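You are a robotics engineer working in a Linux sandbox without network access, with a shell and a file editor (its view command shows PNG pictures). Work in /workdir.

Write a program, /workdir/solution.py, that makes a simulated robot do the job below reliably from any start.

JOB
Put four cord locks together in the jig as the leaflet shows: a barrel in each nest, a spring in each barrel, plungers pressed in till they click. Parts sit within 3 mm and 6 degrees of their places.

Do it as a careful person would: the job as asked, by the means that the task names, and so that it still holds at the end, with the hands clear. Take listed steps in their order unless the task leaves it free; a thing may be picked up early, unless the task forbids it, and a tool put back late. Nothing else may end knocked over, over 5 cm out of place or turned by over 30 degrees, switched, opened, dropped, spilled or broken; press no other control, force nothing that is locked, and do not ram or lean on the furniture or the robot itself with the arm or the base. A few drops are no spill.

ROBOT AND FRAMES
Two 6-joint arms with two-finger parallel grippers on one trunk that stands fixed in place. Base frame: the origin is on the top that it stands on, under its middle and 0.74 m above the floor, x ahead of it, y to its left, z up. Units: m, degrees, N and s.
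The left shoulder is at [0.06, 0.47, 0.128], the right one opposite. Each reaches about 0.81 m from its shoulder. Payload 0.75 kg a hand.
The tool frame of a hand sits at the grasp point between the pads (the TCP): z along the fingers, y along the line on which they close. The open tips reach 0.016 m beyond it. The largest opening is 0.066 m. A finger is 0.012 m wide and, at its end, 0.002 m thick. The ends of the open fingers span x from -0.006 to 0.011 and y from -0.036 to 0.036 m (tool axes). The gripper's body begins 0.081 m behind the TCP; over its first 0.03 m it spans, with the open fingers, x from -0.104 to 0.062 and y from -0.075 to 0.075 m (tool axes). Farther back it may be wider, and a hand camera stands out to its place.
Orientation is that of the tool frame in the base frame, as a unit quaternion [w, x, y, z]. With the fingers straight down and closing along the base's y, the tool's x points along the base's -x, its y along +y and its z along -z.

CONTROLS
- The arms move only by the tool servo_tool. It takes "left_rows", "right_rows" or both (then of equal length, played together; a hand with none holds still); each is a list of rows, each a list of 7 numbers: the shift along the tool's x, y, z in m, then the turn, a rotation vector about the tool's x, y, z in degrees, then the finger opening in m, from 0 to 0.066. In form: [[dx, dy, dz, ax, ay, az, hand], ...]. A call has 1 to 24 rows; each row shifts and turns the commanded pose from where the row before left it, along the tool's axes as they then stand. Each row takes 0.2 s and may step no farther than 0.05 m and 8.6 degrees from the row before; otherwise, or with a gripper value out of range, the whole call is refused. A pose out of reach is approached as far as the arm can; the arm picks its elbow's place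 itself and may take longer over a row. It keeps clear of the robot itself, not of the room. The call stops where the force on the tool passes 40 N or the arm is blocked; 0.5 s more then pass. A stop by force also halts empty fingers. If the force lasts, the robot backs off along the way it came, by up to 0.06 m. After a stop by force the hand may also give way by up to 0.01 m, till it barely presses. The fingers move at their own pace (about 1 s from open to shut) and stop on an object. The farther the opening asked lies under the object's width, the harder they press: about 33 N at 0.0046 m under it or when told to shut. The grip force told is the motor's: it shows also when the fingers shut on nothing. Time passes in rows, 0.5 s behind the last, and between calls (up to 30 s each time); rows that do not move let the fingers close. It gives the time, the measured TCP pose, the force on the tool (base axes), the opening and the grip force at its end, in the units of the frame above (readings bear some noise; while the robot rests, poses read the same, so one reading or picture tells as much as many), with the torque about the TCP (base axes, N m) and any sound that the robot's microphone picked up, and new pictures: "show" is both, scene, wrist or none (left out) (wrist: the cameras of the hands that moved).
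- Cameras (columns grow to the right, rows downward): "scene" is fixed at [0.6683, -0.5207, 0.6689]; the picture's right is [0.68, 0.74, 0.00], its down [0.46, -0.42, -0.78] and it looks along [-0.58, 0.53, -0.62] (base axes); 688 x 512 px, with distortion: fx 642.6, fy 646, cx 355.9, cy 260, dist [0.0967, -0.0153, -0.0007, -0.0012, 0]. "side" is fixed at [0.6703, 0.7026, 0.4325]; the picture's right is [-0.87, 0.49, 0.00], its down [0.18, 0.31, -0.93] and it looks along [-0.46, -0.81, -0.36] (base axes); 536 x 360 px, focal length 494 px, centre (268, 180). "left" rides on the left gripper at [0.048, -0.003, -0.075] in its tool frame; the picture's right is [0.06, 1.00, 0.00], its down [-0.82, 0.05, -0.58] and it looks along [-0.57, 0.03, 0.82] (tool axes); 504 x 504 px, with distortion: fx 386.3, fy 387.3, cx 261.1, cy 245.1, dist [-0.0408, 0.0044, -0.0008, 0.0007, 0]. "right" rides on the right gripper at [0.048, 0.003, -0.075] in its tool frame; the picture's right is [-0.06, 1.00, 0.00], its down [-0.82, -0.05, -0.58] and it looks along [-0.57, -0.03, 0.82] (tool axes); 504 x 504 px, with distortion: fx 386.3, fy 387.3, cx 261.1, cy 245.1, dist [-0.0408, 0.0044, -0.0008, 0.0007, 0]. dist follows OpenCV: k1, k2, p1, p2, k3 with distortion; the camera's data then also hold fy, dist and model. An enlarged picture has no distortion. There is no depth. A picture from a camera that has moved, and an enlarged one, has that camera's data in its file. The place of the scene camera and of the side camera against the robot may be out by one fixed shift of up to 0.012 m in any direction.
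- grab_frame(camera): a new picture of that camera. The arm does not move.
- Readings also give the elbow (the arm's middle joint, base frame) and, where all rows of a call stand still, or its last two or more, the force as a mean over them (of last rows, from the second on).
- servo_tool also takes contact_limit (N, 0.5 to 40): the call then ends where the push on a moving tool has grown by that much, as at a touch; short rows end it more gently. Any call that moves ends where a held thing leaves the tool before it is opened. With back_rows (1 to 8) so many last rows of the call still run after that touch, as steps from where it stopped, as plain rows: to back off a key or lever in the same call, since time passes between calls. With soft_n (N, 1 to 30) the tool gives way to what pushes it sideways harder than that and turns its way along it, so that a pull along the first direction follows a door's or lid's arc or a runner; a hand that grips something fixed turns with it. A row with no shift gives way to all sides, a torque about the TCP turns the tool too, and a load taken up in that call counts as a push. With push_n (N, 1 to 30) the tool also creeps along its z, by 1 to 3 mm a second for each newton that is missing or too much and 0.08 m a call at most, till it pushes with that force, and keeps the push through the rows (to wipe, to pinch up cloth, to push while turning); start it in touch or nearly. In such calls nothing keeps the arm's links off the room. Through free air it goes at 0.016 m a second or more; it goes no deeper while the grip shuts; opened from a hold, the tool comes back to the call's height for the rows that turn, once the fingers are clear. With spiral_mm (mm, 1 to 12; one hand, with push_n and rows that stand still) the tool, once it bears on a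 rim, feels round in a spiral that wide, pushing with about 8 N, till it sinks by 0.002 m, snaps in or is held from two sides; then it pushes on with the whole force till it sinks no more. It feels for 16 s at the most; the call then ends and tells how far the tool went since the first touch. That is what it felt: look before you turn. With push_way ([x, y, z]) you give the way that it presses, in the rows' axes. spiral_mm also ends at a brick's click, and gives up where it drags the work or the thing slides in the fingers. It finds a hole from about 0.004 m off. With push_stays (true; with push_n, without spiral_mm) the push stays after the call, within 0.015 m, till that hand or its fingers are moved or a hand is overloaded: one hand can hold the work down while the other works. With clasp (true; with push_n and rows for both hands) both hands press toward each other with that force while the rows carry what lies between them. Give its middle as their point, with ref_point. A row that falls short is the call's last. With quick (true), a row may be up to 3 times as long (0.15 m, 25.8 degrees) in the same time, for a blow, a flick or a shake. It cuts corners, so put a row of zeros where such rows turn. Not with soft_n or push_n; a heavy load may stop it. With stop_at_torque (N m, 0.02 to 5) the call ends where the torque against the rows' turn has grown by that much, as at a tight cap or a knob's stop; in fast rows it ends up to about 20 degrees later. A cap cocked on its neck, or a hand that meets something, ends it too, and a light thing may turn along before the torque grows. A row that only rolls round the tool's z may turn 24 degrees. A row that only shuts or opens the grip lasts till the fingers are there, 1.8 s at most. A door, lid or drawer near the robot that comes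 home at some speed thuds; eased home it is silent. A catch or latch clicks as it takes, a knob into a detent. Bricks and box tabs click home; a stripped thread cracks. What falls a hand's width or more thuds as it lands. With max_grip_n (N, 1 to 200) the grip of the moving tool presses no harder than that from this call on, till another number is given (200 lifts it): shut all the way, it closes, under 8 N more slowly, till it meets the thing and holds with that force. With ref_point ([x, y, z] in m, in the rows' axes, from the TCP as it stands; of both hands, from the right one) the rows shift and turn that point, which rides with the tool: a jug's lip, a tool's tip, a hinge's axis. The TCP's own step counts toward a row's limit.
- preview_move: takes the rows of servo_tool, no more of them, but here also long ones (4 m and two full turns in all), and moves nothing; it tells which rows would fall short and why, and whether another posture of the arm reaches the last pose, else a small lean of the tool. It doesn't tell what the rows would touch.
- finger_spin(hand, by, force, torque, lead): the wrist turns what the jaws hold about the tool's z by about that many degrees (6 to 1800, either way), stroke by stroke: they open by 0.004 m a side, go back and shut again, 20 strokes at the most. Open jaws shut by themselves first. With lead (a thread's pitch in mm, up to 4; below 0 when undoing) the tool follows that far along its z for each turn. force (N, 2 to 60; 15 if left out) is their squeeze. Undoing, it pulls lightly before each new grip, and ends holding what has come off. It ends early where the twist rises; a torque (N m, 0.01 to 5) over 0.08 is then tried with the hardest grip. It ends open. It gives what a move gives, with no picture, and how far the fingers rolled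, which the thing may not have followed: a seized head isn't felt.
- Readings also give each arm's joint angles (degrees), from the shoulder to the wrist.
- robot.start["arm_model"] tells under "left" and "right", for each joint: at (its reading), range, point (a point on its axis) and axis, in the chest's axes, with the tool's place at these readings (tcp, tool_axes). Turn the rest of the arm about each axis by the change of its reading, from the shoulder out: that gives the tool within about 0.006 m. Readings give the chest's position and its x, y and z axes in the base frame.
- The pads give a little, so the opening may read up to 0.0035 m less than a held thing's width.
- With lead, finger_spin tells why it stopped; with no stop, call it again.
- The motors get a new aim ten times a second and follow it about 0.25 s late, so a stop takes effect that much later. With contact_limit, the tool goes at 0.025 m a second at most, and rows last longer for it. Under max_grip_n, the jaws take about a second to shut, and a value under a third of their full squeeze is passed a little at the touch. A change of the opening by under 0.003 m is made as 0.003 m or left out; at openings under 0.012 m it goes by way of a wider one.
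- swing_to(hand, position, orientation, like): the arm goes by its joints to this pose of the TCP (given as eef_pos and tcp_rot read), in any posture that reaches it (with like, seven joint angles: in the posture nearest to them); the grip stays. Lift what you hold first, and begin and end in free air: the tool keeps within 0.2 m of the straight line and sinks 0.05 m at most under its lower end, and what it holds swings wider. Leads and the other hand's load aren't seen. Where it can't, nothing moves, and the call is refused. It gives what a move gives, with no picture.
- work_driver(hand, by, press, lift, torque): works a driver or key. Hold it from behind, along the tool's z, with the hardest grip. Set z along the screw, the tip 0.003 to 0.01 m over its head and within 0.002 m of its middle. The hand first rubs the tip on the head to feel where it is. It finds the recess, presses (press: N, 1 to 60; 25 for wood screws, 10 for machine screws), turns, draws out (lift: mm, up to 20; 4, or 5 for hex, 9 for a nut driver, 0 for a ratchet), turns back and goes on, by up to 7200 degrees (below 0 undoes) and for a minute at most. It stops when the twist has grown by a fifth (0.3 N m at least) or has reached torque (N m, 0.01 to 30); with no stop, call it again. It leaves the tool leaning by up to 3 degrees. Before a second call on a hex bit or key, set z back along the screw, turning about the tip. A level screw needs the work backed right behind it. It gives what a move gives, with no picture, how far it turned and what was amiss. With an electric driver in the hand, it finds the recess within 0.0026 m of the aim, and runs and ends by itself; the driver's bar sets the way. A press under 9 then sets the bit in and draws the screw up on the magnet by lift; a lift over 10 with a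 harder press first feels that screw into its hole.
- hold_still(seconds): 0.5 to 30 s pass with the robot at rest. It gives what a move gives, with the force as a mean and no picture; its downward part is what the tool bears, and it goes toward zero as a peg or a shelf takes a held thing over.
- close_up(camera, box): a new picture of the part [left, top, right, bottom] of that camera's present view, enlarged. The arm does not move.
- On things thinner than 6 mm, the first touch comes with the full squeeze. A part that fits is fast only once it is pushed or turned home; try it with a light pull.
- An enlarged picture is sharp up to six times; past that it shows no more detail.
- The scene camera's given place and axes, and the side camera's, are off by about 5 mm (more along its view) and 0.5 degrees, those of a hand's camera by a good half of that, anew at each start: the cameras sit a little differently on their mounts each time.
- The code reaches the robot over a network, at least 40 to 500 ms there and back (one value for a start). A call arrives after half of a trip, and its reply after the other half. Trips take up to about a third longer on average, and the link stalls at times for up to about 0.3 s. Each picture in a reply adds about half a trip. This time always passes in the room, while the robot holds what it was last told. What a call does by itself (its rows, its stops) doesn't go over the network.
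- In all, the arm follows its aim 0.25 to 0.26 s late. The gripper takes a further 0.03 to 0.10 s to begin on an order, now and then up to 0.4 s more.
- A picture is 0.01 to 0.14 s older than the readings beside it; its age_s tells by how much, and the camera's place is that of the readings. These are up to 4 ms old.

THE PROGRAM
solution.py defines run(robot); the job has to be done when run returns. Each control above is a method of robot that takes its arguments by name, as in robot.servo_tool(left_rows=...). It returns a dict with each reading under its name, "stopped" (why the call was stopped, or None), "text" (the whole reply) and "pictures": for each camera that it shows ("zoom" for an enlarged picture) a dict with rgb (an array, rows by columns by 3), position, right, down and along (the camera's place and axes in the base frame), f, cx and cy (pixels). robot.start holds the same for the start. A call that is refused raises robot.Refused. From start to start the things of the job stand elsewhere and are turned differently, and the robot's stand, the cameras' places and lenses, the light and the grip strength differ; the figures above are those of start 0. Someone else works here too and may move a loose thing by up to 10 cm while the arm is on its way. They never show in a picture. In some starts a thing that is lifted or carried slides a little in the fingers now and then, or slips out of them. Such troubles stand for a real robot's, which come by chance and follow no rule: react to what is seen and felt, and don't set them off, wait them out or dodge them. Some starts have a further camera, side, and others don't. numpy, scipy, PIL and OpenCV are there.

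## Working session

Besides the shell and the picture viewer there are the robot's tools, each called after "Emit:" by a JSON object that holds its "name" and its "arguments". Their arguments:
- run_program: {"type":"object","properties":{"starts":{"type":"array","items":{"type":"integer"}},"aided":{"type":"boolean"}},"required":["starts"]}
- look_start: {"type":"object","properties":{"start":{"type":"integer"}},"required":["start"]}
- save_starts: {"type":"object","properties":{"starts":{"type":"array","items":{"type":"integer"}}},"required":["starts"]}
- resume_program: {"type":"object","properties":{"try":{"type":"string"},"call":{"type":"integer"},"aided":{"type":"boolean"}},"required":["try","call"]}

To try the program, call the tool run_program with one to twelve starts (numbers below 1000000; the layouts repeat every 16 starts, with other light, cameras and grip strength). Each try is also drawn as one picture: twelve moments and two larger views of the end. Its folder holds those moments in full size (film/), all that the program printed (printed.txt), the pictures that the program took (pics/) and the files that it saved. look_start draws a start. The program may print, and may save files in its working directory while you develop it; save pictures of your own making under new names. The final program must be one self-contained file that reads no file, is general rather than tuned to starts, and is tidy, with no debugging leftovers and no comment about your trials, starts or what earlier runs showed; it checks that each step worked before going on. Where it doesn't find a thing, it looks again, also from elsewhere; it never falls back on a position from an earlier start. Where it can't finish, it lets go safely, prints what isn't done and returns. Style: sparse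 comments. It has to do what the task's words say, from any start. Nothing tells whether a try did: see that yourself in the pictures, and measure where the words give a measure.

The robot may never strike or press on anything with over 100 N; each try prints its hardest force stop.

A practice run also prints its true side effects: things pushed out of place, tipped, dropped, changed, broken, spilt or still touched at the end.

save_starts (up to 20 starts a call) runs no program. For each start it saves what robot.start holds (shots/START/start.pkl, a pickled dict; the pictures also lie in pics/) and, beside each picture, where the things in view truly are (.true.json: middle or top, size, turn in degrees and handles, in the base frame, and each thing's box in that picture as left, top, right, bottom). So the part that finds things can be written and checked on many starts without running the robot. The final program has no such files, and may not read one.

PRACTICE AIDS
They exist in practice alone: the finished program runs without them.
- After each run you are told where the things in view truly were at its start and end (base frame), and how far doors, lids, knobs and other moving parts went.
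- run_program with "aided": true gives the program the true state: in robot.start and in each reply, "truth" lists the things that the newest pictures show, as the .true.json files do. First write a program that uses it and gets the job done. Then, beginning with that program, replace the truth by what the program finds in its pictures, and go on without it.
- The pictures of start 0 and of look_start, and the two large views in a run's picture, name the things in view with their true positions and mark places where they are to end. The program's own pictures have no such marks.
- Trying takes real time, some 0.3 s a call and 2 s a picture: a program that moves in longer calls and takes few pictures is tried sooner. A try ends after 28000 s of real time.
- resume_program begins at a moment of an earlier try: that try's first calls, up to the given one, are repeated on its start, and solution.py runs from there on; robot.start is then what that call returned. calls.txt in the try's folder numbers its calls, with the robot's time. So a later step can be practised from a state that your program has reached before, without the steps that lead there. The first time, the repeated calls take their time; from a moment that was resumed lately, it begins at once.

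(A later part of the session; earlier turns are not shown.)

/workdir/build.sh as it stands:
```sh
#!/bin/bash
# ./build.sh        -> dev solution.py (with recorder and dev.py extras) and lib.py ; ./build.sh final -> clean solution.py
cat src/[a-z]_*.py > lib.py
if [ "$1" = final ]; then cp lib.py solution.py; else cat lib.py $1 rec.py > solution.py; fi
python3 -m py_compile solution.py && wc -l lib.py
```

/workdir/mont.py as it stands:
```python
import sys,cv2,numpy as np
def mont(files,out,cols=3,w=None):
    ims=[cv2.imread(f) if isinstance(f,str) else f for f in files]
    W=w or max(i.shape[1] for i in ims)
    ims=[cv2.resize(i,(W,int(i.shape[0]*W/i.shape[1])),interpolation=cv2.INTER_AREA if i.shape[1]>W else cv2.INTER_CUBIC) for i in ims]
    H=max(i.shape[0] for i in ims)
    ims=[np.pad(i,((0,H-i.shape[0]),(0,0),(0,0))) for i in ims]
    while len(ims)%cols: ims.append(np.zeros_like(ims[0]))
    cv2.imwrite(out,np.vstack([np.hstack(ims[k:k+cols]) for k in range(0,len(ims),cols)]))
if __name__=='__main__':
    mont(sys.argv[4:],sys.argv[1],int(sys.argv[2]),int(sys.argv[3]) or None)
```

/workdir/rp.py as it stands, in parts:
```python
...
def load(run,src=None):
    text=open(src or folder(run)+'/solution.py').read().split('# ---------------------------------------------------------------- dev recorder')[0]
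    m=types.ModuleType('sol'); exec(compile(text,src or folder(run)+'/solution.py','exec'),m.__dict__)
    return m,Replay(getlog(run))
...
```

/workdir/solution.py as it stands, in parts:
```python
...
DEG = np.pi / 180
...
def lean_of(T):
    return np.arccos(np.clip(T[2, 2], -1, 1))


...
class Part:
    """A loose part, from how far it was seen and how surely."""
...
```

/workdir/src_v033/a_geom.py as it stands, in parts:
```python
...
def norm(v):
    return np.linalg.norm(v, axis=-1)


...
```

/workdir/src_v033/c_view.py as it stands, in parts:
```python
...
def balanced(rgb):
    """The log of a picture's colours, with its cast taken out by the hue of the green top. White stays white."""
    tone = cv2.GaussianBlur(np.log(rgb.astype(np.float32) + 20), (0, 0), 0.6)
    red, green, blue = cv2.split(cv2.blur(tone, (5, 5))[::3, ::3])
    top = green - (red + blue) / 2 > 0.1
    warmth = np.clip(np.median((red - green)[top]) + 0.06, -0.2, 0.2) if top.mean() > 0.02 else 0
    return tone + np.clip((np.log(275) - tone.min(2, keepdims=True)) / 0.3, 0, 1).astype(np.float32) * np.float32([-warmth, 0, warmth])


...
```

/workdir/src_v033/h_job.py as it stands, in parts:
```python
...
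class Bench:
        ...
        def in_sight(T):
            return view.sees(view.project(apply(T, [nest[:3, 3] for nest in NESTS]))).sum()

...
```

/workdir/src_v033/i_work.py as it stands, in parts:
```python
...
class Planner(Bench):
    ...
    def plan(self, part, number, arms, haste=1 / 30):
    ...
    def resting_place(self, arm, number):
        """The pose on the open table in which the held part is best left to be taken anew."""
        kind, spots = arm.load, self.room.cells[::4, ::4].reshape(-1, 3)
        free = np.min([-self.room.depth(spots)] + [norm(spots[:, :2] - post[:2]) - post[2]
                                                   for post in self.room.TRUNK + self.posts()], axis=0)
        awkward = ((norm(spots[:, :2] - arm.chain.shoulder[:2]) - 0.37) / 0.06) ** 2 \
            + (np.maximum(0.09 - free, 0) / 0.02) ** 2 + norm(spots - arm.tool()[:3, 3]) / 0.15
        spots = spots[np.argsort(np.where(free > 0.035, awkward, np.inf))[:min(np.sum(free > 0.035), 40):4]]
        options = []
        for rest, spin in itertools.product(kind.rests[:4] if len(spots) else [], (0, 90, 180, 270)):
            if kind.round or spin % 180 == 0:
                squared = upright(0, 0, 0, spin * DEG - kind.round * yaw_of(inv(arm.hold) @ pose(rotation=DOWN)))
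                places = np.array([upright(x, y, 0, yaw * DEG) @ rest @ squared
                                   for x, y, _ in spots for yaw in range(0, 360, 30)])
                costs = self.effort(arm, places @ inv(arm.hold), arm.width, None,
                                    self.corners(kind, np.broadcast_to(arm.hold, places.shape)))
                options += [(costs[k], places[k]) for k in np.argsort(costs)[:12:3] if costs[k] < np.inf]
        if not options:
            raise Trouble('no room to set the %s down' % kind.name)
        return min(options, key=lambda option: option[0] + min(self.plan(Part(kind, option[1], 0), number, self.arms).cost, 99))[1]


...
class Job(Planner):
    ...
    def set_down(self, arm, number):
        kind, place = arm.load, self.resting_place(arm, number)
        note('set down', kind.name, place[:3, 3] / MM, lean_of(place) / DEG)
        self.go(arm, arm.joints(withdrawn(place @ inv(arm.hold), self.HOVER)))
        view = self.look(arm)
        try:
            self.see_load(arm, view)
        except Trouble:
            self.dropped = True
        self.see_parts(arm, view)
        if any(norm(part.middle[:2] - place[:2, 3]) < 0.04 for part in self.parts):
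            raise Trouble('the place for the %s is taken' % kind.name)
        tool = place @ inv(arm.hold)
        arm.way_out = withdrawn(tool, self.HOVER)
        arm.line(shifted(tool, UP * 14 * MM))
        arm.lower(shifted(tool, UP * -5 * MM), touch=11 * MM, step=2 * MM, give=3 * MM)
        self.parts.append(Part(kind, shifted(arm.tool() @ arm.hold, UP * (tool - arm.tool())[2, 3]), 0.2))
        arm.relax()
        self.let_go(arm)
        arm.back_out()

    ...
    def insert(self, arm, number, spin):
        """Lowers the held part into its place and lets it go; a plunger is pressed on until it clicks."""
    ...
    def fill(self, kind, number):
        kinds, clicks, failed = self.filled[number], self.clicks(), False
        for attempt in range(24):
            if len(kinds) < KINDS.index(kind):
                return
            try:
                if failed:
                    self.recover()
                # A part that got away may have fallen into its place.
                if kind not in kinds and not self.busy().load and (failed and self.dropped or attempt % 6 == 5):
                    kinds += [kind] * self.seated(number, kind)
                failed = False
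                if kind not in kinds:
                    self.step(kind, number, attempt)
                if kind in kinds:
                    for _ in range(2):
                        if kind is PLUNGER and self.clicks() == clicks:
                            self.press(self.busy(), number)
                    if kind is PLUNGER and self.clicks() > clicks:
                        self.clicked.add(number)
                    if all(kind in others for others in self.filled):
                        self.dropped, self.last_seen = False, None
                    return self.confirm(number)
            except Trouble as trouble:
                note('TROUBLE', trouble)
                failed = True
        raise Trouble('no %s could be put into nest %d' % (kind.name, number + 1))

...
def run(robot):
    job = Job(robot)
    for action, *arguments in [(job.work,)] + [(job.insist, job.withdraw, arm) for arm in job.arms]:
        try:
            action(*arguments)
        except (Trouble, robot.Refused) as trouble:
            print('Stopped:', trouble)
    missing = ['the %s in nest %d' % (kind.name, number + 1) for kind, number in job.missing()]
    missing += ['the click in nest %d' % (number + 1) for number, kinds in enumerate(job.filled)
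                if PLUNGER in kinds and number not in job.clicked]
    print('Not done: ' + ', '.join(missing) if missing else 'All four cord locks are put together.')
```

```bash
cd /workdir && cat src/f_room.py src/g_parts.py
```

```text
# ---------------------------------------------------------------- free space

class Room:
    """What the hands keep clear of. Where no bare top has been seen, something tall may stand;
    beyond the shoulders there may be a wall."""
    CELL, TALL, STEEP, BEHIND, SIDE = 6 * MM, 0.275, 3.5, 0.078, 0.555
    LOW, HIGH = np.array([-170, -30, 12, -80, 12, -168]) * DEG, np.array([170, 76, 160, 80, 121, 168]) * DEG
    TRUNK = [(0, 0, 0.048, 0.045), (0, 0, 0.04, 0.1), (0.06, 0.47, 0.1, 0.025), (0.06, -0.47, 0.1, 0.025),
             (0.06, 0.47, 0.06, 0.17), (0.06, -0.47, 0.06, 0.17)]
    # The robot keeps its hand, taken as wide open, off its trunk and out of these balls round the arm's foot.
    BALLS, OPEN_HAND = np.array([(0.042, 0.428, 0.063, 0.074), (0.105, 0.43, 0.06, 0.061)]), hand_points(WIDE)
    MAST = np.array([0, 0, 0.097]), unit(np.array([-0.162, 0, 0.476])), 0.02

    def __init__(self):
        self.cells = np.stack(np.meshgrid(np.arange(-0.3, 0.65, self.CELL), np.arange(-0.6, 0.6, self.CELL), 0,
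                                          indexing='ij'), axis=-1)[:, :, 0]
        self.looks, self.random = np.zeros(self.cells.shape[:2]), np.random.default_rng(0)
        self.erase()

    def erase(self):
        self.bare = np.zeros(self.looks.shape, bool)
        for x, y, radius, _ in self.TRUNK:
            self.clear(upright(x, y), 1.5 * radius)

    @staticmethod
    def shown(view, camera, cells):
        """How well (0 to 1) a part on each cell is seen from a camera pose."""
        points = apply(inv(camera), cells.reshape(-1, 3) + BARREL.middle)
        around = points + np.array([(1, 0, 0), (-1, 0, 0), (0, 1, 0), (0, -1, 0)])[:, None] * 0.02
        whole = view.sees(view.project(around.reshape(-1, 3))).reshape(4, -1).all(0) & (points[:, 2] > 0)
        sharp = np.clip((0.56 - norm(points)) / 0.26, 0, 1) ** 1.5 * (camera[2, 3] > 0.5 * norm(points))
        return (sharp * whole).reshape(cells.shape[:-1])

    def add(self, view):
        points, shape = apply(inv(view.pose), self.cells.reshape(-1, 3)), self.bare.shape
        pixels = view.project(points)
        seen = view.sees(pixels, 8) & (points[:, 2] > 0) & (norm(points) < min(0.6, 2 * view.pose[2, 3]))
        green = sample(view.table[0].astype(np.float32), pixels.reshape(*shape, 2)) > 0.9
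        self.mark(ndimage.binary_opening(green & seen.reshape(shape)))

    def clear(self, T, radius):
        self.mark(norm(self.cells[..., :2] - T[:2, 3]) < radius)

    def widen(self, spot):
        """Takes the unseen top near a spot as free one cell farther in."""
        self.mark((self.inside < 1.5 * self.CELL) & (norm(self.cells[..., :2] - spot[:2]) < 0.17))

    def mark(self, bare):
        self.bare |= bare
        self.inside = self.CELL * (ndimage.distance_transform_edt(~self.bare) - ndimage.distance_transform_edt(self.bare))

    def depth(self, spots):
        """How far inside the unseen part of the top each spot lies; below 0 on bare top."""
        index = np.moveaxis(spots[..., :2] - self.cells[0, 0, :2], -1, 0) / self.CELL
        return ndimage.map_coordinates(self.inside, index, order=1, mode='nearest')

    @staticmethod
    def beside(points, posts):
        """How far each point is from the nearest of some upright cylinders: x, y, radius, height."""
        x, y, z = np.moveaxis(points, -1, 0)
        return np.min([np.maximum(np.hypot(x - a, y - b) - radius, z - height) for a, b, radius, height in posts], axis=0)

    def clearance(self, arm, qs, points, posts):
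        """Per set of joints, the room to spare (m) for the given points of the hand and for the joints."""
        qs = np.asarray(qs)
        at = carried(arm.chain.forward(qs), points)
        x, y, z = np.moveaxis(at, -1, 0)
        # Something tall, like the leaflet, leans away from the robot; its sides are upright.
        foot = np.stack([x - np.sign(x - arm.chain.shoulder[0]) * z / self.STEEP, y], axis=-1)
        gap = np.minimum(z, np.maximum(-np.minimum(self.depth(at), self.depth(foot)), z - self.TALL))
        gap = np.minimum.reduce([gap, self.SIDE - np.abs(y), self.beside(at, self.TRUNK + list(posts))])
        base, axis, radius = self.MAST
        gap = np.minimum(gap, norm(np.cross(at - base, axis)) - radius)
        read = qs - arm.bend(qs)
        spread = carried(arm.chain.forward(read), self.OPEN_HAND) * (1, arm.side, 1)
        own = np.minimum((norm(spread[:, :, None] - self.BALLS[:, :3]) - self.BALLS[:, 3]).min(2),
                         self.beside(spread, self.TRUNK[:2]) + MM) - self.OPEN_HAND[:, 3]
        limits = np.minimum(read - self.LOW, self.HIGH - read).min(1)
        for q in arm.barred:
            limits = np.minimum(limits, np.abs(qs - q).max(1) - 3 * DEG)
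        # An upper arm that leans back sweeps the space behind the shoulder, which no camera shows.
        back, heading = np.maximum(11 * DEG - qs[:, 1], 0), -arm.side * qs[:, 0]
        behind = (0.32 * np.sin(back) + 0.02) * np.sin(heading) + 0.03 * np.abs(np.cos(heading))
        return np.minimum.reduce([(gap - points[..., 3]).min(1), own.min(1), np.where(limits < 0, 0.3 * limits, 1),
                                  self.BEHIND - behind])

    def route(self, arm, goal, points, posts):
        """Corners of a clear path in joint space from where the arm is."""
        start, random = arm.q, self.random
        ends = self.clearance(arm, [start, goal], points, posts)

        def cost(corners):
            legs = [np.linspace(a, b, int(np.abs((b - a) / arm.PACE).max() * 2.5) + 2)
                    for a, b in zip([start, *corners], corners)]
            qs = np.concatenate(legs)
            tips = arm.chain.forward(qs)[:, :3, 3]
            wanted = np.minimum.reduce([np.full(len(qs), 12 * MM), ends[0] + 0.15 * norm(tips - tips[0]),
                                        ends[1] + 0.15 * norm(tips - tips[-1])])
            room = self.clearance(arm, qs, points, posts)
            short = (wanted - room).max()
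            return len(qs) / 100 + max(short, 0) / MM, short, room.min()

        best = [goal]
        score, short, least = cost(best)
        for attempt in range(400):
            if short < 0.5 * MM and (attempt == 0 or attempt > 80):
                break
            corners = start + np.sort(random.uniform(0, 1, 2))[:, None] * (goal - start)
            if len(best) > 1:
                corners += (best[:-1] - corners) * random.choice((0, 0.8, 1))
            stray = random.normal(size=(2, 6)) * (10, 10, 12, 3, 10, 25) * DEG * random.choice((0.1, 0.3, 0.6, 1.5))
            corners = [*(corners + stray), goal]
            trial = cost(corners)
            if trial[0] < score:
                best, (score, short, least) = corners, trial
        if least < min(ends[0], 0) - 2 * MM:
            raise Trouble('no clear way for the %s arm' % arm.name)
        return best


# ---------------------------------------------------------------- loose parts

def dip(image, length):
    """How much darker each pixel is than what lies to both sides of it, in two directions at least."""
    half, dips = int(length / 2), []
    for angle in np.arange(6) * np.pi / 6:
        x, y = round(half * np.cos(angle)), round(half * np.sin(angle))
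        line = cv2.line(np.zeros((2 * half + 1,) * 2, np.uint8), (half - x, half - y), (half + x, half + y), 1)
        dips.append(cv2.morphologyEx(image, cv2.MORPH_BLACKHAT, line | line[::-1, ::-1]))
    return np.sort(dips, axis=0)[-2]


def spot_parts(view, table, cell=1.5):
    """Dark or orange patches of the parts' widths in the picture as seen from straight above."""
    steps = np.arange(-330, 330, cell) * MM
    cells = np.stack(np.meshgrid(view.pose[0, 3] + steps, view.pose[1, 3] + steps, 0.012, indexing='ij'), -1)[:, :, 0]
    points = apply(inv(view.pose), cells.reshape(-1, 3))
    pixels = view.project(points)
    seen = view.sees(pixels) & (points[:, 2] > 0) & (norm(points) < min(0.46, 2.2 * view.pose[2, 3]))
    seen = seen.reshape(cells.shape[:2])
    red, green, blue = np.moveaxis(sample(view.tone, pixels.reshape(*seen.shape, 2)), 2, 0)
    light = np.where(seen, green, 0).astype(np.float32)
    narrow, wide = (dip(light, size / cell) * seen for size in (24, 50))
    orange = np.clip(np.minimum(red - green, red - blue - 0.15), 0, 0.4) * seen
    bare = sample(table.astype(np.float32), pixels.reshape(*seen.shape, 2)) * seen
    on_top = cv2.blur(bare, (35, 35)) > 0.25 * cv2.blur(seen.astype(np.float32), (35, 35))
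    for kind, image, blur, least in ((PLUNGER, orange, 6, 0.12), (BARREL, wide, 8, 0.22), (SPRING, narrow, 4, 0.13)):
        image = cv2.GaussianBlur(image, (0, 0), blur / cell)
        peaks = (image == cv2.dilate(image, disc(3.5 * blur / cell))) & (image > least) & seen & on_top
        for spot in cells[peaks][np.argsort(-image[peaks])]:
            yield kind, spot


def silhouette(view, shape, T):
    mask = np.zeros(view.blind.shape, np.uint8)
    if T[2, 3] > 0.03:
        cv2.fillConvexPoly(mask, cv2.convexHull(np.int32(view.project(apply(T, shape.vertices)) + 0.5)), 1)
    return mask


def stands_out(view, table, kind, T):
    """How far the picture shows the part's colour inside its outline and something else, best the top, around it."""
    body, size = silhouette(view, kind.shape, T), view.f[0] * MM / max(T[2, 3], 0.05)
    inside = (cv2.erode(body, disc(2 * size + 2)) > 0) & (view.blind == 0)
    around = (cv2.dilate(body, disc(9 * size + 4)) > cv2.dilate(body, disc(3 * size + 2))) & (view.blind == 0)
    if inside.sum() < 20 or around.sum() < 20:
        return 0
    red, green, blue = np.moveaxis(view.tone, 2, 0)
    if kind is PLUNGER:
        alike = red - green > min(np.median((red - green)[around]) + 0.1, 0.12)
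    else:
        alike = (green < (np.percentile(green[around], 60) + np.percentile(green[inside], 35)) / 2) & (red - green < 0.15)
    if kind is BARREL and (view.pose @ T)[2, 2] < 0.5:
        # A face that is turned to the light is grey.
        tint = green - (red + blue) / 2
        alike |= (tint < 0.4 * np.median(tint[around])) & (red - green < 0.15)
        table = table & ~alike
    return alike[inside].mean() - alike[around].mean() + 0.4 * (table[around].mean() - table[inside].mean())


def wrong_end(view, T):
    """Whether the end that a barrel would turn to the camera belies it: its foot is plain and its mouth is not."""
    eye = inv(T)[:3, 3]
    end = UP * BARREL.height * (eye[2] > 0)
    grid = np.array([(x, y, 0) for x in np.linspace(-10.2, 10.2, 15) for y in np.linspace(-8.7, 8.7, 13)]) * MM + end
    tone = sample(view.tone[..., 1], view.project(apply(T, grid)).reshape(15, 13, 2))
    steps = np.r_[np.abs(np.diff(tone[3:-3])).max(1), np.abs(np.diff(tone.T[3:-3])).max(1)]
    return abs(unit(eye - end)[2]) > 0.6 and (np.median(steps) > 0.27) != (eye[2] > 0)


def striped(view, T):
    """How clearly (-1 to 1) the picture shows coils across the axis of a spring that lies at T in the camera."""
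    steps = np.linspace(-4, 4, 33) * MM
    across = unit(np.cross(T[:3, 2], T[:3, 3]))
    grid = apply(T, SPRING.middle) + steps[:, None, None] * T[:3, 2] + steps[:, None] * across
    along, aside = np.square(np.gradient(sample(view.tone[..., 1], view.project(grid.reshape(-1, 3)).reshape(33, 33, 2))))
    return (along - aside).sum() / ((along + aside).sum() + 1e-9)


class Part:
    """A loose part, from how far it was seen and how surely."""

    def __init__(self, kind, T, distance):
        self.kind, self.T, self.distance, self.score, self.sightings = kind, T, distance, 0, 1
        self.middle, self.standing = apply(T, kind.middle), T[2, 2] > 0.9
        if abs(T[2, 2]) < 0.5:
            # The fingers roll a part that lies aslant onto a face.
            self.T = T @ upright(0, 0, 0, (np.arctan2(T[2, 1], T[2, 0]) + np.pi / 4) % (np.pi / 2) - np.pi / 4)

    def post(self):
        corners = apply(self.T, self.kind.shape.vertices)
        return (*self.middle[:2], norm(corners[:, :2] - self.middle[:2]).max(), corners[:, 2].max())


def fit_part(view, kind, spot, floor, rests):
    """The best fit of a part that rests near a spot in one of the given ways."""
    fits, eye = [], view.pose[:3, 3]
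    for rest in rests:
        level = abs(rest[2, 2]) > 0.5
        yaws = [0] if kind.round and level else np.arange(0, 180 if level or kind.round else 360, 20) * DEG
        height = floor + apply(rest, kind.middle)[2]
        x, y, _ = eye + (spot - eye) * (height - eye[2]) / (spot[2] - eye[2])
        group, spread = [(kind.shape, rest)], spread_of((12, 12, 2.5), (1, 1, 15) if level else (8, 8, 15))
        best = search(view, group, [inv(view.pose) @ upright(x, y, floor, yaw) for yaw in yaws], spread,
                      radius=min(int(view.f[0] * 0.45 * kind.height / norm(spot - eye)), 40))
        if best is None:
            continue
        rivals = [best]
        if level != kind.round:
            seen = view.pose @ best.T
            across = upright(*seen[:2, 3], floor, yaw_of(seen) + np.pi / 2)
            rivals.append(Fit(view, group, inv(view.pose) @ across, spread))
        for fit in rivals:
            fit.T = fit.T @ rest
        fits += rivals

    def worth(fit):
        standing = (view.pose @ fit.T)[2, 2] > 0.9
        if kind is SPRING and norm(spot - eye) < 0.2:
            return fit.evidence() + (0 if standing else min(3 * striped(view, fit.T) - 1, 0.4))
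        return fit.evidence() + (0.8 if kind is SPRING else 0.4) * standing - 3 * (kind is BARREL and wrong_end(view, fit.T))

    return max(fits, default=None, key=worth if len(rests) > 1 else Fit.evidence)


def find_parts(view, table, jig, taken, known, fallen):
    """The loose parts in a picture, but for what lies within the mask. Those of one kind may have fallen over."""
    def on_plate(point):
        return (np.abs(apply(inv(jig), point)[:2]) < PLATE_HALF).all()

    taken, parts = taken.copy(), []
    spots = list(spot_parts(view, table)) + [(part.kind, part.middle) for part in known]
    for kind, spot in sorted(spots, key=lambda entry: (PLUNGER, BARREL, SPRING).index(entry[0])):
        ahead, thorough, floor = apply(inv(view.pose), [spot]), kind is fallen, PLATE * on_plate(spot)
        pixel = np.round(view.project(ahead)).astype(int)
        if ahead[0, 2] < 0.05 or norm(ahead[0]) > 0.47 or not view.sees(pixel)[0] or taken[pixel[0, 1], pixel[0, 0]] \
                or (floor and not thorough):
            continue
        fit = fit_part(view, kind, spot, floor, kind.rests if thorough else kind.rests[:1])
        if thorough and fit and fit.support > 0.42:
            fit = fit_part(view, kind, apply(view.pose @ fit.T, kind.middle), floor, kind.rests)
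        if not fit or fit.support < 0.42:
            continue
        part = Part(kind, view.pose @ fit.T, norm(fit.T[:3, 3]))
        expected = any(old.kind is kind and not old.standing and norm(old.middle - part.middle) < 0.015 for old in known)
        part.score = fit.support + stands_out(view, table, kind, fit.T) + 0.3 * np.clip(fit.evidence() - 2.5, 0, 1) \
            + 0.3 * expected - 0.3 * (kind is BARREL and on_plate(part.middle)) - kind.bar
        shown = view.sees(view.project(apply(fit.T, kind.shape.vertices)), 8).mean()
        if part.score > 0 and (shown > 0.7 if part.standing else shown == 1 and part.distance < 0.38):
            parts.append(part)
            taken |= cv2.dilate(silhouette(view, kind.shape, fit.T), disc(5))
    return parts
```

```bash
cd /workdir && python3 - <<'EOF'
p='src/i_work.py'; s=open(p).read()
s=s.replace("""        except (Trouble, robot.Refused) as trouble:
            print('Stopped:', trouble)""","""        except Exception as trouble:
            print('Stopped:', trouble)""")
open(p,'w').write(s)
EOF
cat > strip.py <<'EOF'
import re,sys
s=open('lib.py').read()
s=re.sub(r'def note\(\*words\):\n(    .*\n)+\n\n','',s)
s=re.sub(r'(?m)^ +note\(.*\n','',s)
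s=s.replace("            except Trouble as trouble:\n                failed = True","            except Trouble:\n                failed = True")
s=s.replace("            except Trouble as trouble:\n                if attempt == 2:","            except Trouble:\n                if attempt == 2:")
assert 'note' not in s
open('solution.py','w').write(s)
EOF
sed -i 's#then cp lib.py solution.py;#then python3 strip.py;#' build.sh && ./build.sh final && wc solution.py && cat > tmp/dead.py <<'EOF'
import ast,re,collections
s=open('/workdir/solution.py').read(); t=ast.parse(s)
words=collections.Counter(re.findall(r'[A-Za-z_]\w*',re.sub(r'#.*|"""[\s\S]*?"""','',s)))
print('once:',[w for w,c in words.items() if c==1 and any(isinstance(n,(ast.FunctionDef,ast.ClassDef)) and n.name==w or isinstance(n,ast.Name) and n.id==w and isinstance(n.ctx,ast.Store) or isinstance(n,ast.Attribute) and n.attr==w and isinstance(n.ctx,ast.Store) or isinstance(n,ast.alias) and n.name==w for n in ast.walk(t))])
for f in ast.walk(t):
    if isinstance(f,ast.FunctionDef):
        st={n.id for n in ast.walk(f) if isinstance(n,ast.Name) and isinstance(n.ctx,ast.Store)}|{a.arg for a in f.args.args}|{h.name for h in ast.walk(f) if isinstance(h,ast.ExceptHandler) and h.name}
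        ld={n.id for n in ast.walk(f) if isinstance(n,ast.Name) and isinstance(n.ctx,ast.Load)}
        if st-ld-{'_','self'}: print('unused in',f.name,st-ld-{'_','self'})
sa={n.attr for n in ast.walk(t) if isinstance(n,ast.Attribute) and isinstance(n.ctx,ast.Store)}; la={n.attr for n in ast.walk(t) if isinstance(n,ast.Attribute) and isinstance(n.ctx,ast.Load)}
print('attrs never read',sa-la)
import builtins
defined={n.id for n in ast.walk(t) if isinstance(n,ast.Name) and isinstance(n.ctx,ast.Store)}|{n.name for n in ast.walk(t) if isinstance(n,(ast.FunctionDef,ast.ClassDef))}|{a.arg for a in ast.walk(t) if isinstance(a,ast.arg)}|{(a.asname or a.name) for a in ast.walk(t) if isinstance(a,ast.alias)}|set(dir(builtins))|{h.name for h in ast.walk(t) if isinstance(h,ast.ExceptHandler)}
print('undefined',{n.id for n in ast.walk(t) if isinstance(n,ast.Name)}-defined)
print('long lines',[(k+1,len(l)) for k,l in enumerate(s.split('\n')) if len(l)>130])
EOF
python3 tmp/dead.py; grep -n "open(\|truth\|print(\|pickle" solution.py; grep -n "#" solution.py | grep -v -- "-----"
```

```text
1804 lib.py
 1784 11422 91923 solution.py
once: ['numpy', 'run']
unused in edges {'eye'}
unused in hides {'eye'}
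attrs never read set()
undefined set()
long lines [(246, 135), (1214, 134), (1412, 131)]
495:    """Kalman filter for what parts each arm's readings from the truth, and for the jig's place."""
1780:            print('Stopped:', trouble)
1784:    print('Not done: ' + ', '.join(missing) if missing else 'All four cord locks are put together.')
628:                # The robot rounds each row, so the commanded pose is kept up with rounded steps.
687:        # A joint that is ahead waits for the others: to turn back it would have to cross its whole friction.
760:    # The robot keeps its hand, taken as wide open, off its trunk and out of these balls round the arm's foot.
818:        # Something tall, like the leaflet, leans away from the robot; its sides are upright.
831:        # An upper arm that leans back sweeps the space behind the shoulder, which no camera shows.
924:        # A face that is turned to the light is grey.
957:            # The fingers roll a part that lies aslant onto a face.
1031:    # Glare makes the nests pale.
1078:    # A barrel hides the far side of the nest's blue rim.
1210:            # Until the arm is known, a part of the row could be taken for another.
1312:        # On the table the hand can lean by 52 degrees to its camera's side and by 40 to the other.
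1375:        # Either end of a spring may be its top.
1474:        # The fingers square the part up; their gap tells whether it was seen a quarter turn off.
1491:        # A coil's outline tells its distance poorly, so a spring is taken to slide only downward.
1557:        # The fingertips must stay above the rim, or they would jam in it as they open.
1710:                # A part that got away may have fallen into its place.
```

```bash
cd /workdir && python3 - <<'EOF'
def sub(p,a,b):
    s=open(p).read(); assert a in s,(p,a); open(p,'w').write(s.replace(a,b))
sub('src/e_arm.py',"Kalman filter for what parts each arm's readings from the truth, and for the jig's place.","Kalman filter for the errors in each arm's readings and for the jig's place.")
sub('src/c_view.py',"""    return tone + np.clip((np.log(275) - tone.min(2, keepdims=True)) / 0.3, 0, 1).astype(np.float32) * np.float32([-warmth, 0, warmth])
""","""    share = np.clip((np.log(275) - tone.min(2, keepdims=True)) / 0.3, 0, 1).astype(np.float32)
    return tone + share * np.float32([-warmth, 0, warmth])
""")
sub('src/h_job.py',"""        if not fit or fit.support < (0.55 if arm.sightings > 2 else 0.68) or fit.count < 90 or lean_of(view.pose @ fit.T) > 15 * DEG \\
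                or (not arm.sightings and in_sight(fit.T) < 4):
""","""        if not fit or fit.support < (0.55 if arm.sightings > 2 else 0.68) or fit.count < 90 \\
                or lean_of(view.pose @ fit.T) > 15 * DEG or (not arm.sightings and in_sight(fit.T) < 4):
""")
sub('src/i_work.py',"""        return min(options, key=lambda option: option[0] + min(self.plan(Part(kind, option[1], 0), number, self.arms).cost, 99))[1]
""","""        costs = [cost + min(self.plan(Part(kind, place, 0), number, self.arms).cost, 99) for cost, place in options]
        return options[np.argmin(costs)][1]
""")
EOF
./build.sh final && python3 tmp/dead.py && md5sum solution.py && cp solution.py final_v034.py && cp -r src src_v034
```

```text
1806 lib.py
once: ['numpy', 'run']
unused in edges {'eye'}
unused in hides {'eye'}
attrs never read set()
undefined set()
long lines []
d27060292ad0a72536cc2ea485742d3b  solution.py
```

Emit:
{"name": "run_program", "arguments": {"starts": [45,46,47,48,49,51,52,53,54,55], "aided": false}}

```text
start 45: the program ran to its end; ended at 939 s after 599 calls; force stops 0; side effects: none; picture: runs/034_start45/film.png
truly, at the start (base frame, m): cord lock barrel middle [0.284, -0.167, 0.016], turned 82.0 degrees; steel spring middle [-0.018, -0.203, 0.008], turned 123.0 degrees; cord lock barrel middle [0.206, -0.136, 0.016], turned 75.0 degrees; steel spring middle [0.159, -0.175, 0.008], turned 55.0 degrees; cord lock barrel middle [0.182, -0.263, 0.016], turned 99.0 degrees; steel spring middle [0.122, -0.286, 0.008], turned 114.0 degrees; cord lock barrel middle [0.228, -0.182, 0.016], turned 111.0 degrees; steel spring middle [0.034, -0.211, 0.008], turned 58.0 degrees; cord lock plunger middle [0.062, 0.15, 0.014],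 turned 106.0 degrees; cord lock plunger middle [0.172, 0.279, 0.014], turned 111.0 degrees; cord lock plunger middle [0.231, 0.133, 0.014], turned 74.0 degrees; cord lock plunger middle [0.191, 0.145, 0.014], turned 88.0 degrees
truly, at the end (base frame, m): cord lock barrel middle [0.126, -0.018, 0.026], turned -90.0 degrees; steel spring middle [0.126, 0.038, 0.021], turned -142.0 degrees; cord lock barrel middle [0.126, 0.038, 0.026], turned 90.0 degrees; steel spring middle [0.127, 0.094, 0.021], turned -11.0 degrees; cord lock barrel middle [0.126, -0.074, 0.026], turned 90.0 degrees; steel spring middle [0.125, -0.073, 0.021], turned 15.0 degrees; cord lock barrel middle [0.126, 0.094, 0.026], turned 90.0 degrees; cord lock plunger middle [0.126, 0.038, 0.043], turned 91.0 degrees; cord lock plunger middle [0.126, 0.094, 0.043], turned 91.0 degrees; cord lock plunger middle [0.126, -0.074, 0.043], turned 89.0 degrees; cord lock plunger middle [0.126, -0.018, 0.043], turned 91.0 degrees
All four cord locks are put together.

start 46: the program ran to its end; ended at 1009 s after 612 calls; force stops 0; side effects: none; picture: runs/034_start46/film.png
truly, at the start (base frame, m): cord lock barrel middle [0.199, -0.107, 0.016], turned 91.0 degrees; steel spring middle [-0.02, -0.238, 0.008], turned 105.0 degrees; cord lock barrel middle [0.3, -0.146, 0.016], turned 110.0 degrees; steel spring middle [0.014, -0.109, 0.008], turned 91.0 degrees; cord lock barrel middle [0.138, -0.232, 0.016], turned 110.0 degrees; steel spring middle [0.055, -0.111, 0.008], turned 79.0 degrees; cord lock barrel middle [0.186, -0.199, 0.016], turned 61.0 degrees; steel spring middle [0.091, -0.251, 0.008], turned 85.0 degrees; cord lock plunger middle [0.052, 0.124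, 0.014], turned 111.0 degrees; cord lock plunger middle [0.143, 0.314, 0.014], turned 105.0 degrees; cord lock plunger middle [0.014, 0.079, 0.014], turned 111.0 degrees; cord lock plunger middle [0.21, 0.212, 0.014], turned 123.0 degrees
truly, at the end (base frame, m): cord lock barrel middle [0.126, 0.094, 0.026], turned 90.0 degrees; cord lock barrel middle [0.126, -0.018, 0.026], turned -90.0 degrees; cord lock barrel middle [0.126, -0.074, 0.026], turned -90.0 degrees; steel spring middle [0.126, 0.038, 0.021], turned -13.0 degrees; cord lock barrel middle [0.126, 0.038, 0.026], turned -90.0 degrees; cord lock plunger middle [0.126, -0.074, 0.043], turned 90.0 degrees; cord lock plunger middle [0.126, 0.094, 0.043], turned 90.0 degrees; cord lock plunger middle [0.126, 0.038, 0.043], turned 90.0 degrees; cord lock plunger middle [0.126, -0.018, 0.043], turned 91.0 degrees
All four cord locks are put together.

start 47: the program ran to its end; ended at 931 s after 609 calls; force stops 0; side effects: none; picture: runs/034_start47/film.png
truly, at the start (base frame, m): cord lock barrel middle [0.284, -0.261, 0.016], turned 104.0 degrees; steel spring middle [0.137, -0.277, 0.008], turned 125.0 degrees; cord lock barrel middle [0.207, -0.089, 0.016], turned 60.0 degrees; steel spring middle [0.097, -0.229, 0.008], turned 98.0 degrees; cord lock barrel middle [0.284, -0.184, 0.016], turned 47.0 degrees; steel spring middle [0.005, -0.285, 0.008], turned 60.0 degrees; cord lock barrel middle [0.257, -0.087, 0.016], turned 61.0 degrees; steel spring middle [-0.02, -0.206, 0.008], turned 92.0 degrees; cord lock plunger middle [0.046, 0.094, 0.014], turned 115.0 degrees; cord lock plunger middle [0.2, 0.293, 0.014], turned 121.0 degrees; cord lock plunger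 middle [0.191, 0.198, 0.014], turned 71.0 degrees; cord lock plunger middle [0.146, 0.19, 0.014], turned 100.0 degrees
truly, at the end (base frame, m): cord lock barrel middle [0.126, -0.074, 0.026], turned -90.0 degrees; steel spring middle [0.127, -0.018, 0.021], turned -48.0 degrees; cord lock barrel middle [0.126, 0.094, 0.026], turned 90.0 degrees; cord lock barrel middle [0.126, -0.018, 0.026], turned -90.0 degrees; steel spring middle [0.125, -0.075, 0.021], turned -30.0 degrees; cord lock barrel middle [0.126, 0.038, 0.026], turned -90.0 degrees; steel spring middle [0.126, 0.038, 0.021], turned -18.0 degrees; cord lock plunger middle [0.126, 0.038, 0.043], turned 91.0 degrees; cord lock plunger middle [0.126, 0.094, 0.043], turned 91.0 degrees; cord lock plunger middle [0.126, -0.074, 0.043], turned 90.0 degrees; cord lock plunger middle [0.126, -0.018, 0.043], turned -89.0 degrees
All four cord locks are put together.

start 48: the program ran to its end; ended at 1019 s after 630 calls; force stops 0; side effects: none; picture: runs/034_start48/film.png
truly, at the start (base frame, m): cord lock barrel middle [0.288, -0.237, 0.016], turned 109.0 degrees; steel spring middle [-0.015, -0.148, 0.008], turned 99.0 degrees; cord lock barrel middle [0.276, -0.179, 0.016], turned 135.0 degrees; steel spring middle [0.188, -0.098, 0.008], turned 99.0 degrees; cord lock barrel middle [0.136, -0.252, 0.016], turned 48.0 degrees; cord lock barrel middle [0.24, -0.126, 0.016], turned 111.0 degrees; steel spring middle [0.095, -0.213, 0.008], turned 61.0 degrees; cord lock plunger middle [0.238, 0.206, 0.014], turned 92.0 degrees; cord lock plunger middle [0.041, 0.203, 0.014], turned 71.0 degrees; cord lock plunger middle [0.183, 0.211, 0.014], turned 86.0 degrees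; cord lock plunger middle [0.157, 0.299, 0.014], turned 94.0 degrees
truly, at the end (base frame, m): cord lock barrel middle [0.126, -0.074, 0.026], turned -90.0 degrees; cord lock barrel middle [0.126, 0.038, 0.026], turned -90.0 degrees; cord lock barrel middle [0.126, 0.094, 0.026], turned -90.0 degrees; cord lock barrel middle [0.126, -0.018, 0.026], turned 90.0 degrees; cord lock plunger middle [0.126, -0.074, 0.043], turned 90.0 degrees; cord lock plunger middle [0.126, 0.038, 0.043], turned 91.0 degrees; cord lock plunger middle [0.126, -0.018, 0.043], turned -89.0 degrees; cord lock plunger middle [0.126, 0.094, 0.043], turned 91.0 degrees
All four cord locks are put together.

start 49: the program ran to its end; ended at 882 s after 618 calls; force stops 0; side effects: none; picture: runs/034_start49/film.png
truly, at the start (base frame, m): cord lock barrel middle [-0.001, 0.338, 0.016], turned -119.0 degrees; steel spring middle [0.056, 0.329, 0.008], turned -99.0 degrees; cord lock barrel middle [-0.018, 0.244, 0.016], turned -91.0 degrees; steel spring middle [0.253, 0.102, 0.008], turned -75.0 degrees; cord lock barrel middle [0.031, 0.188, 0.016], turned -95.0 degrees; steel spring middle [0.208, 0.333, 0.008], turned -79.0 degrees; cord lock barrel middle [0.086, 0.277, 0.016], turned -112.0 degrees; steel spring middle [0.264, 0.177, 0.008], turned -97.0 degrees; cord lock plunger middle [-0.002, -0.17, 0.014], turned -114.0 degrees; cord lock plunger middle [0.178, -0.098, 0.014], turned -92.0 degrees; cord lock plunger middle [0.276, -0.145, 0.014], turned -88.0 degrees; cord lock plunger middle [0.041, -0.09, 0.014], turned -58.0 degrees; shock cord reel middle [0.5, -0.43, 0.043], turned 30.0 degrees; shock cord reel middle [0.52, -0.31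, 0.043], turned 154.0 degrees; leaflet middle [0.447, 0.153, 0.133], turned -79.0 degrees
truly, at the end (base frame, m): cord lock barrel middle [0.124, 0.124, 0.026], turned -90.0 degrees; steel spring middle [0.125, 0.124, 0.021], turned -21.0 degrees; cord lock barrel middle [0.124, 0.012, 0.026], turned -90.0 degrees; steel spring middle [0.123, -0.044, 0.021], turned -75.0 degrees; cord lock barrel middle [0.124, -0.044, 0.026], turned -90.0 degrees; steel spring middle [0.124, 0.068, 0.021], turned 94.0 degrees; cord lock barrel middle [0.124, 0.068, 0.026], turned -90.0 degrees; steel spring middle [0.123, 0.012, 0.021], turned -16.0 degrees; cord lock plunger middle [0.124, 0.012, 0.043], turned -89.0 degrees; cord lock plunger middle [0.124, 0.124, 0.043], turned -91.0 degrees; cord lock plunger middle [0.124, 0.068, 0.043], turned -91.0 degrees; cord lock plunger middle [0.124, -0.044, 0.043], turned -91.0 degrees; shock cord reel middle [0.5, -0.43, 0.043], turned 30.0 degrees; shock cord reel middle [0.52, -0.31, 0.043], turned 154.0 degrees; leaflet middle [0.447, 0.153, 0.133], turned -79.0 degrees
All four cord locks are put together.

start 51: the program ran to its end; ended at 811 s after 634 calls; force stops 0; side effects: none; picture: runs/034_start51/film.png
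truly, at the start (base frame, m): cord lock barrel middle [0.265, -0.283, 0.016], turned 96.0 degrees; steel spring middle [0.058, -0.191, 0.008], turned 62.0 degrees; cord lock barrel middle [0.27, -0.114, 0.016], turned 80.0 degrees; steel spring middle [0.044, -0.102, 0.008], turned 115.0 degrees; cord lock barrel middle [0.235, -0.21, 0.016], turned 64.0 degrees; steel spring middle [-0.034, -0.255, 0.008], turned 66.0 degrees; cord lock barrel middle [0.159, -0.159, 0.016], turned 97.0 degrees; steel spring middle [-0.019, -0.14, 0.008], turned 70.0 degrees; cord lock plunger middle [0.21, 0.202, 0.014], turned 120.0 degrees; cord lock plunger middle [0.191, 0.314, 0.014], turned 121.0 degrees; cord lock plunger middle [0.044, 0.221, 0.014], turned 85.0 degrees; cord lock plunger middle [0.027, 0.289, 0.014], turned 79.0 degrees
truly, at the end (base frame, m): cord lock barrel middle [0.126, -0.074, 0.026], turned -90.0 degrees; cord lock barrel middle [0.126, 0.094, 0.026], turned 90.0 degrees; cord lock barrel middle [0.126, -0.018, 0.026], turned -90.0 degrees; cord lock barrel middle [0.126, 0.038, 0.026], turned 90.0 degrees; cord lock plunger middle [0.126, -0.074, 0.043], turned -89.0 degrees; cord lock plunger middle [0.126, 0.038, 0.043], turned 89.0 degrees; cord lock plunger middle [0.126, -0.018, 0.043], turned -90.0 degrees; cord lock plunger middle [0.126, 0.094, 0.043], turned 90.0 degrees
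All four cord locks are put together.

start 52: the program ran to its end; ended at 1056 s after 641 calls; force stops 0; side effects: none; picture: runs/034_start52/film.png
truly, at the start (base frame, m): cord lock barrel middle [0.04, 0.293, 0.016], turned -113.0 degrees; steel spring middle [0.024, 0.22, 0.008], turned -68.0 degrees; cord lock barrel middle [0.028, 0.159, 0.016], turned -64.0 degrees; steel spring middle [0.093, 0.269, 0.008], turned -64.0 degrees; cord lock barrel middle [0.087, 0.344, 0.016], turned -69.0 degrees; cord lock barrel middle [0.099, 0.221, 0.016], turned -58.0 degrees; steel spring middle [0.191, 0.096, 0.008], turned -99.0 degrees; cord lock plunger middle [0.203, -0.051, 0.014], turned -124.0 degrees; cord lock plunger middle [0.046, -0.153, 0.014], turned -121.0 degrees; cord lock plunger middle [0.161, -0.149, 0.014], turned -122.0 degrees; cord lock plunger middle [0.032, -0.254, 0.014], turned -109.0 degrees; shock cord reel middle [0.5, -0.43, 0.043], turned 30.0 degrees; shock cord reel middle [0.52, -0.31, 0.043], turned 154.0 degrees; leaflet middle [0.417, 0.158, 0.133], turned -104.0 degrees
truly, at the end (base frame, m): cord lock barrel middle [0.124, 0.012, 0.026], turned -90.0 degrees; steel spring middle [0.123, 0.068, 0.021], turned 101.0 degrees; cord lock barrel middle [0.124, -0.044, 0.026], turned 90.0 degrees; cord lock barrel middle [0.124, 0.124, 0.026], turned -90.0 degrees; cord lock barrel middle [0.124, 0.068, 0.026], turned 90.0 degrees; cord lock plunger middle [0.124, 0.124, 0.043], turned -89.0 degrees; cord lock plunger middle [0.124, 0.012, 0.043], turned -89.0 degrees; cord lock plunger middle [0.124, 0.068, 0.043], turned -91.0 degrees; cord lock plunger middle [0.124, -0.044, 0.043],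 turned 89.0 degrees; shock cord reel middle [0.5, -0.43, 0.043], turned 30.0 degrees; shock cord reel middle [0.52, -0.31, 0.043], turned 154.0 degrees; leaflet middle [0.417, 0.158, 0.133], turned -104.0 degrees
All four cord locks are put together.

start 53: the program ran to its end; ended at 760 s after 616 calls; force stops 0; side effects: none; picture: runs/034_start53/film.png
truly, at the start (base frame, m): cord lock barrel middle [0.14, 0.339, 0.016], turned -92.0 degrees; steel spring middle [0.039, 0.234, 0.008], turned -116.0 degrees; cord lock barrel middle [0.016, 0.165, 0.016], turned -106.0 degrees; cord lock barrel middle [-0.005, 0.29, 0.016], turned -74.0 degrees; steel spring middle [0.152, 0.266, 0.008], turned -122.0 degrees; cord lock barrel middle [0.108, 0.24, 0.016], turned -87.0 degrees; steel spring middle [0.12, 0.295, 0.008], turned -111.0 degrees; cord lock plunger middle [0.028, -0.147, 0.014], turned -101.0 degrees; cord lock plunger middle [0.097, -0.197, 0.014], turned -110.0 degrees; cord lock plunger middle [0.089, -0.144, 0.014], turned -69.0 degrees; cord lock plunger middle [0.118, -0.241, 0.014], turned -51.0 degrees; shock cord reel middle [0.5, -0.43, 0.043], turned 30.0 degrees; shock cord reel middle [0.52, -0.31, 0.043], turned 154.0 degrees
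truly, at the end (base frame, m): cord lock barrel middle [0.124, 0.124, 0.026], turned -90.0 degrees; cord lock barrel middle [0.124, 0.012, 0.026], turned -90.0 degrees; cord lock barrel middle [0.124, 0.068, 0.026], turned 90.0 degrees; steel spring middle [0.124, 0.068, 0.021], turned 60.0 degrees; cord lock barrel middle [0.124, -0.044, 0.026], turned -90.0 degrees; steel spring middle [0.124, 0.124, 0.021], turned 12.0 degrees; cord lock plunger middle [0.124, 0.012, 0.043], turned -90.0 degrees; cord lock plunger middle [0.124, -0.044, 0.043], turned -90.0 degrees; cord lock plunger middle [0.124, 0.068, 0.043], turned -90.0 degrees; cord lock plunger middle [0.124, 0.124, 0.043], turned 89.0 degrees; shock cord reel middle [0.5, -0.43, 0.043], turned 30.0 degrees; shock cord reel middle [0.52, -0.31, 0.043], turned 154.0 degrees
All four cord locks are put together.

start 54: the program ran to its end; ended at 752 s after 606 calls; force stops 0; side effects: none; picture: runs/034_start54/film.png
truly, at the start (base frame, m): cord lock barrel middle [0.259, -0.132, 0.016], turned 118.0 degrees; steel spring middle [0.1, -0.271, 0.008], turned 127.0 degrees; cord lock barrel middle [0.307, -0.151, 0.016], turned 134.0 degrees; steel spring middle [0.205, -0.062, 0.008], turned 82.0 degrees; cord lock barrel middle [0.245, -0.226, 0.016], turned 96.0 degrees; steel spring middle [-0.032, -0.167, 0.008], turned 106.0 degrees; cord lock barrel middle [0.134, -0.201, 0.016], turned 93.0 degrees; steel spring middle [0.066, -0.239, 0.008], turned 55.0 degrees; cord lock plunger middle [0.248, 0.205, 0.014], turned 117.0 degrees; cord lock plunger middle [0.036, 0.233, 0.014], turned 82.0 degrees; cord lock plunger middle [0.162, 0.203, 0.014], turned 68.0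 degrees; cord lock plunger middle [0.169, 0.295, 0.014], turned 123.0 degrees
truly, at the end (base frame, m): cord lock barrel middle [0.126, 0.094, 0.026], turned -90.0 degrees; cord lock barrel middle [0.126, -0.074, 0.026], turned 90.0 degrees; steel spring middle [0.126, 0.093, 0.021], turned 170.0 degrees; cord lock barrel middle [0.126, -0.018, 0.026], turned 90.0 degrees; steel spring middle [0.126, 0.037, 0.021], turned -47.0 degrees; cord lock barrel middle [0.126, 0.038, 0.026], turned 90.0 degrees; steel spring middle [0.126, -0.018, 0.021], turned -40.0 degrees; cord lock plunger middle [0.126, -0.018, 0.043], turned 91.0 degrees; cord lock plunger middle [0.126, 0.038, 0.043], turned 90.0 degrees; cord lock plunger middle [0.126, -0.074, 0.043], turned -90.0 degrees; cord lock plunger middle [0.126, 0.094, 0.043], turned 89.0 degrees
All four cord locks are put together.

start 55: the program ran to its end; ended at 806 s after 600 calls; force stops 0; side effects: none; picture: runs/034_start55/film.png
truly, at the start (base frame, m): cord lock barrel middle [0.245, -0.272, 0.016], turned 63.0 degrees; steel spring middle [0.035, -0.216, 0.008], turned 118.0 degrees; cord lock barrel middle [0.265, -0.198, 0.016], turned 87.0 degrees; steel spring middle [0.169, -0.217, 0.008], turned 71.0 degrees; cord lock barrel middle [0.182, -0.26, 0.016], turned 60.0 degrees; steel spring middle [0.089, -0.256, 0.008], turned 119.0 degrees; cord lock barrel middle [0.285, -0.079, 0.016], turned 76.0 degrees; steel spring middle [0.135, -0.233, 0.008], turned 120.0 degrees; cord lock plunger middle [0.051, 0.153, 0.014], turned 108.0 degrees; cord lock plunger middle [0.229, 0.144, 0.014], turned 97.0 degrees; cord lock plunger middle [0.172, 0.2, 0.014],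 turned 89.0 degrees; cord lock plunger middle [0.217, 0.201, 0.014], turned 98.0 degrees
truly, at the end (base frame, m): cord lock barrel middle [0.126, -0.018, 0.026], turned 90.0 degrees; cord lock barrel middle [0.126, 0.038, 0.026], turned -90.0 degrees; cord lock barrel middle [0.126, -0.074, 0.026], turned -90.0 degrees; cord lock barrel middle [0.126, 0.094, 0.026], turned 90.0 degrees; cord lock plunger middle [0.126, -0.018, 0.043], turned 91.0 degrees; cord lock plunger middle [0.126, -0.074, 0.043], turned 90.0 degrees; cord lock plunger middle [0.126, 0.094, 0.043], turned 90.0 degrees; cord lock plunger middle [0.126, 0.038, 0.043], turned 91.0 degrees
All four cord locks are put together.
```

```bash
cd /workdir; cat > tmp/springs.py <<'EOF'
import sys,glob,json,cv2,numpy as np
sys.path.insert(0,'/workdir')
from mont import mont
ims=[]
for run in sorted(glob.glob('/workdir/runs/%s_*'%sys.argv[1])):
    n=int(run.split('start')[1])%16
    B=n in (1,2,4,5,8,9,12)
    nests=[np.array([0.124 if B else 0.126,(-0.044 if B else -0.074)+0.056*k,0.03]) for k in range(4)]
    found={}
    for f in sorted(glob.glob(run+'/pics/*.json'),key=lambda f:int(f.split('/')[-1].split('_')[0])):
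        if 'left' not in f and 'right' not in f: continue
        d=json.load(open(f))
        R=np.array([d['right'],d['down'],d['along']])
        for k,p in enumerate(nests):
            c=R@(p-np.array(d['position']))
            u=c[:2]/c[2]
            if 0.1<np.linalg.norm(c)<0.21 and abs(u[0])<0.14 and abs(u[1]+0.5)<0.16 and d['along'][2]<-0.5:
                found.setdefault(k,[]).append(f)
    print(run[-7:],{k:[f.split('/')[-1][:-5] for f in v] for k,v in sorted(found.items())})
    for k in range(4):
        for f in found.get(k,[])[-1:]:
            im=cv2.imread(f[:-5]+'.png')[0:130,196:326]
            im=cv2.resize((255*(im/255.)**0.7).astype(np.uint8),None,fx=1.7,fy=1.7,interpolation=cv2.INTER_CUBIC)
            cv2.putText(im,'%s n%d'%(run.split('start')[1],k+1),(3,14),0,0.5,(0,255,255),1); ims.append(im)
mont(ims,'/workdir/tmp/o.png',8,221)
EOF
./py tmp/springs.py 034; cat runs/034_start48/printed.txt; tail -3 runs/034_start48/calls.txt
```

```text
start45 {0: ['455_right', '481_left', '505_left', '641_left', '642_left'], 1: ['395_right', '414_right', '645_left', '646_left', '647_left'], 2: ['371_right'], 3: ['303_right', '324_right', '616_left', '637_left', '638_left', '650_left']}
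start46 {0: ['295_right', '450_right', '468_right', '497_left', '519_left', '654_left', '655_left', '656_left'], 1: ['276_right', '292_right', '427_right'], 2: ['358_right', '382_right', '587_left', '610_left', '659_left', '660_left'], 3: ['141_right', '160_right', '317_right', '335_right', '663_left']}
start47 {0: ['461_right', '650_left', '651_left'], 1: ['401_right', '420_right', '654_left', '655_left', '656_left'], 2: ['024_left', '376_right'], 3: ['130_left', '150_left', '313_right', '334_right', '627_left', '645_left', '646_left', '659_left']}
start48 {0: ['482_right', '511_left', '538_left', '673_left', '674_left'], 1: ['421_right', '439_right', '677_left', '678_left', '679_left'], 2: ['377_right', '398_right', '606_left', '626_left'], 3: ['329_left', '347_left', '647_left', '669_left', '670_left', '682_left']}
start49 {0: ['311_left', '329_left', '636_right', '661_right', '663_right', '664_right', '665_right', '666_right'], 1: ['378_left'], 2: ['219_left', '237_left', '403_left', '406_left', '424_left', '538_right'], 3: ['288_left', '467_left', '492_left', '510_left']}
start51 {0: ['455_right', '674_left', '675_left', '676_left'], 1: ['413_right', '541_left', '557_left', '581_left'], 2: ['025_left', '216_right', '372_right', '679_left', '680_left'], 3: ['133_right', '149_right', '311_right', '314_right', '331_right', '683_left']}
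start52 {0: ['356_left', '375_left', '662_right', '683_right', '684_right', '685_right', '686_right', '687_right'], 1: ['415_left', '614_right', '637_right'], 2: ['028_left', '458_left', '568_right', '591_right'], 3: ['498_left', '520_left', '539_left']}
start53 {0: ['305_left', '327_left', '656_right', '657_right'], 1: ['178_left', '196_left', '221_left', '238_left', '349_left', '369_left'], 2: ['242_left', '412_left', '534_right', '560_right', '660_right', '661_right'], 3: ['456_left', '486_right', '513_right']}
start54 {0: ['439_right', '460_right', '491_left', '513_left', '644_left', '645_left', '646_left'], 1: ['416_right', '560_left'], 2: ['375_right', '649_left', '650_left'], 3: ['153_right', '325_left', '654_left']}
start55 {0: ['257_right', '426_right', '445_right', '470_left', '489_left', '624_left', '625_left'], 1: ['383_right', '402_right', '628_left', '631_left', '636_left', '637_left'], 2: ['357_right', '640_left', '643_left', '644_left'], 3: ['298_right', '315_right', '647_left']}
All four cord locks are put together.
628 1017.1 s servo_tool
629 1017.5 s preview_move
630 1018.7 s servo_tool
```

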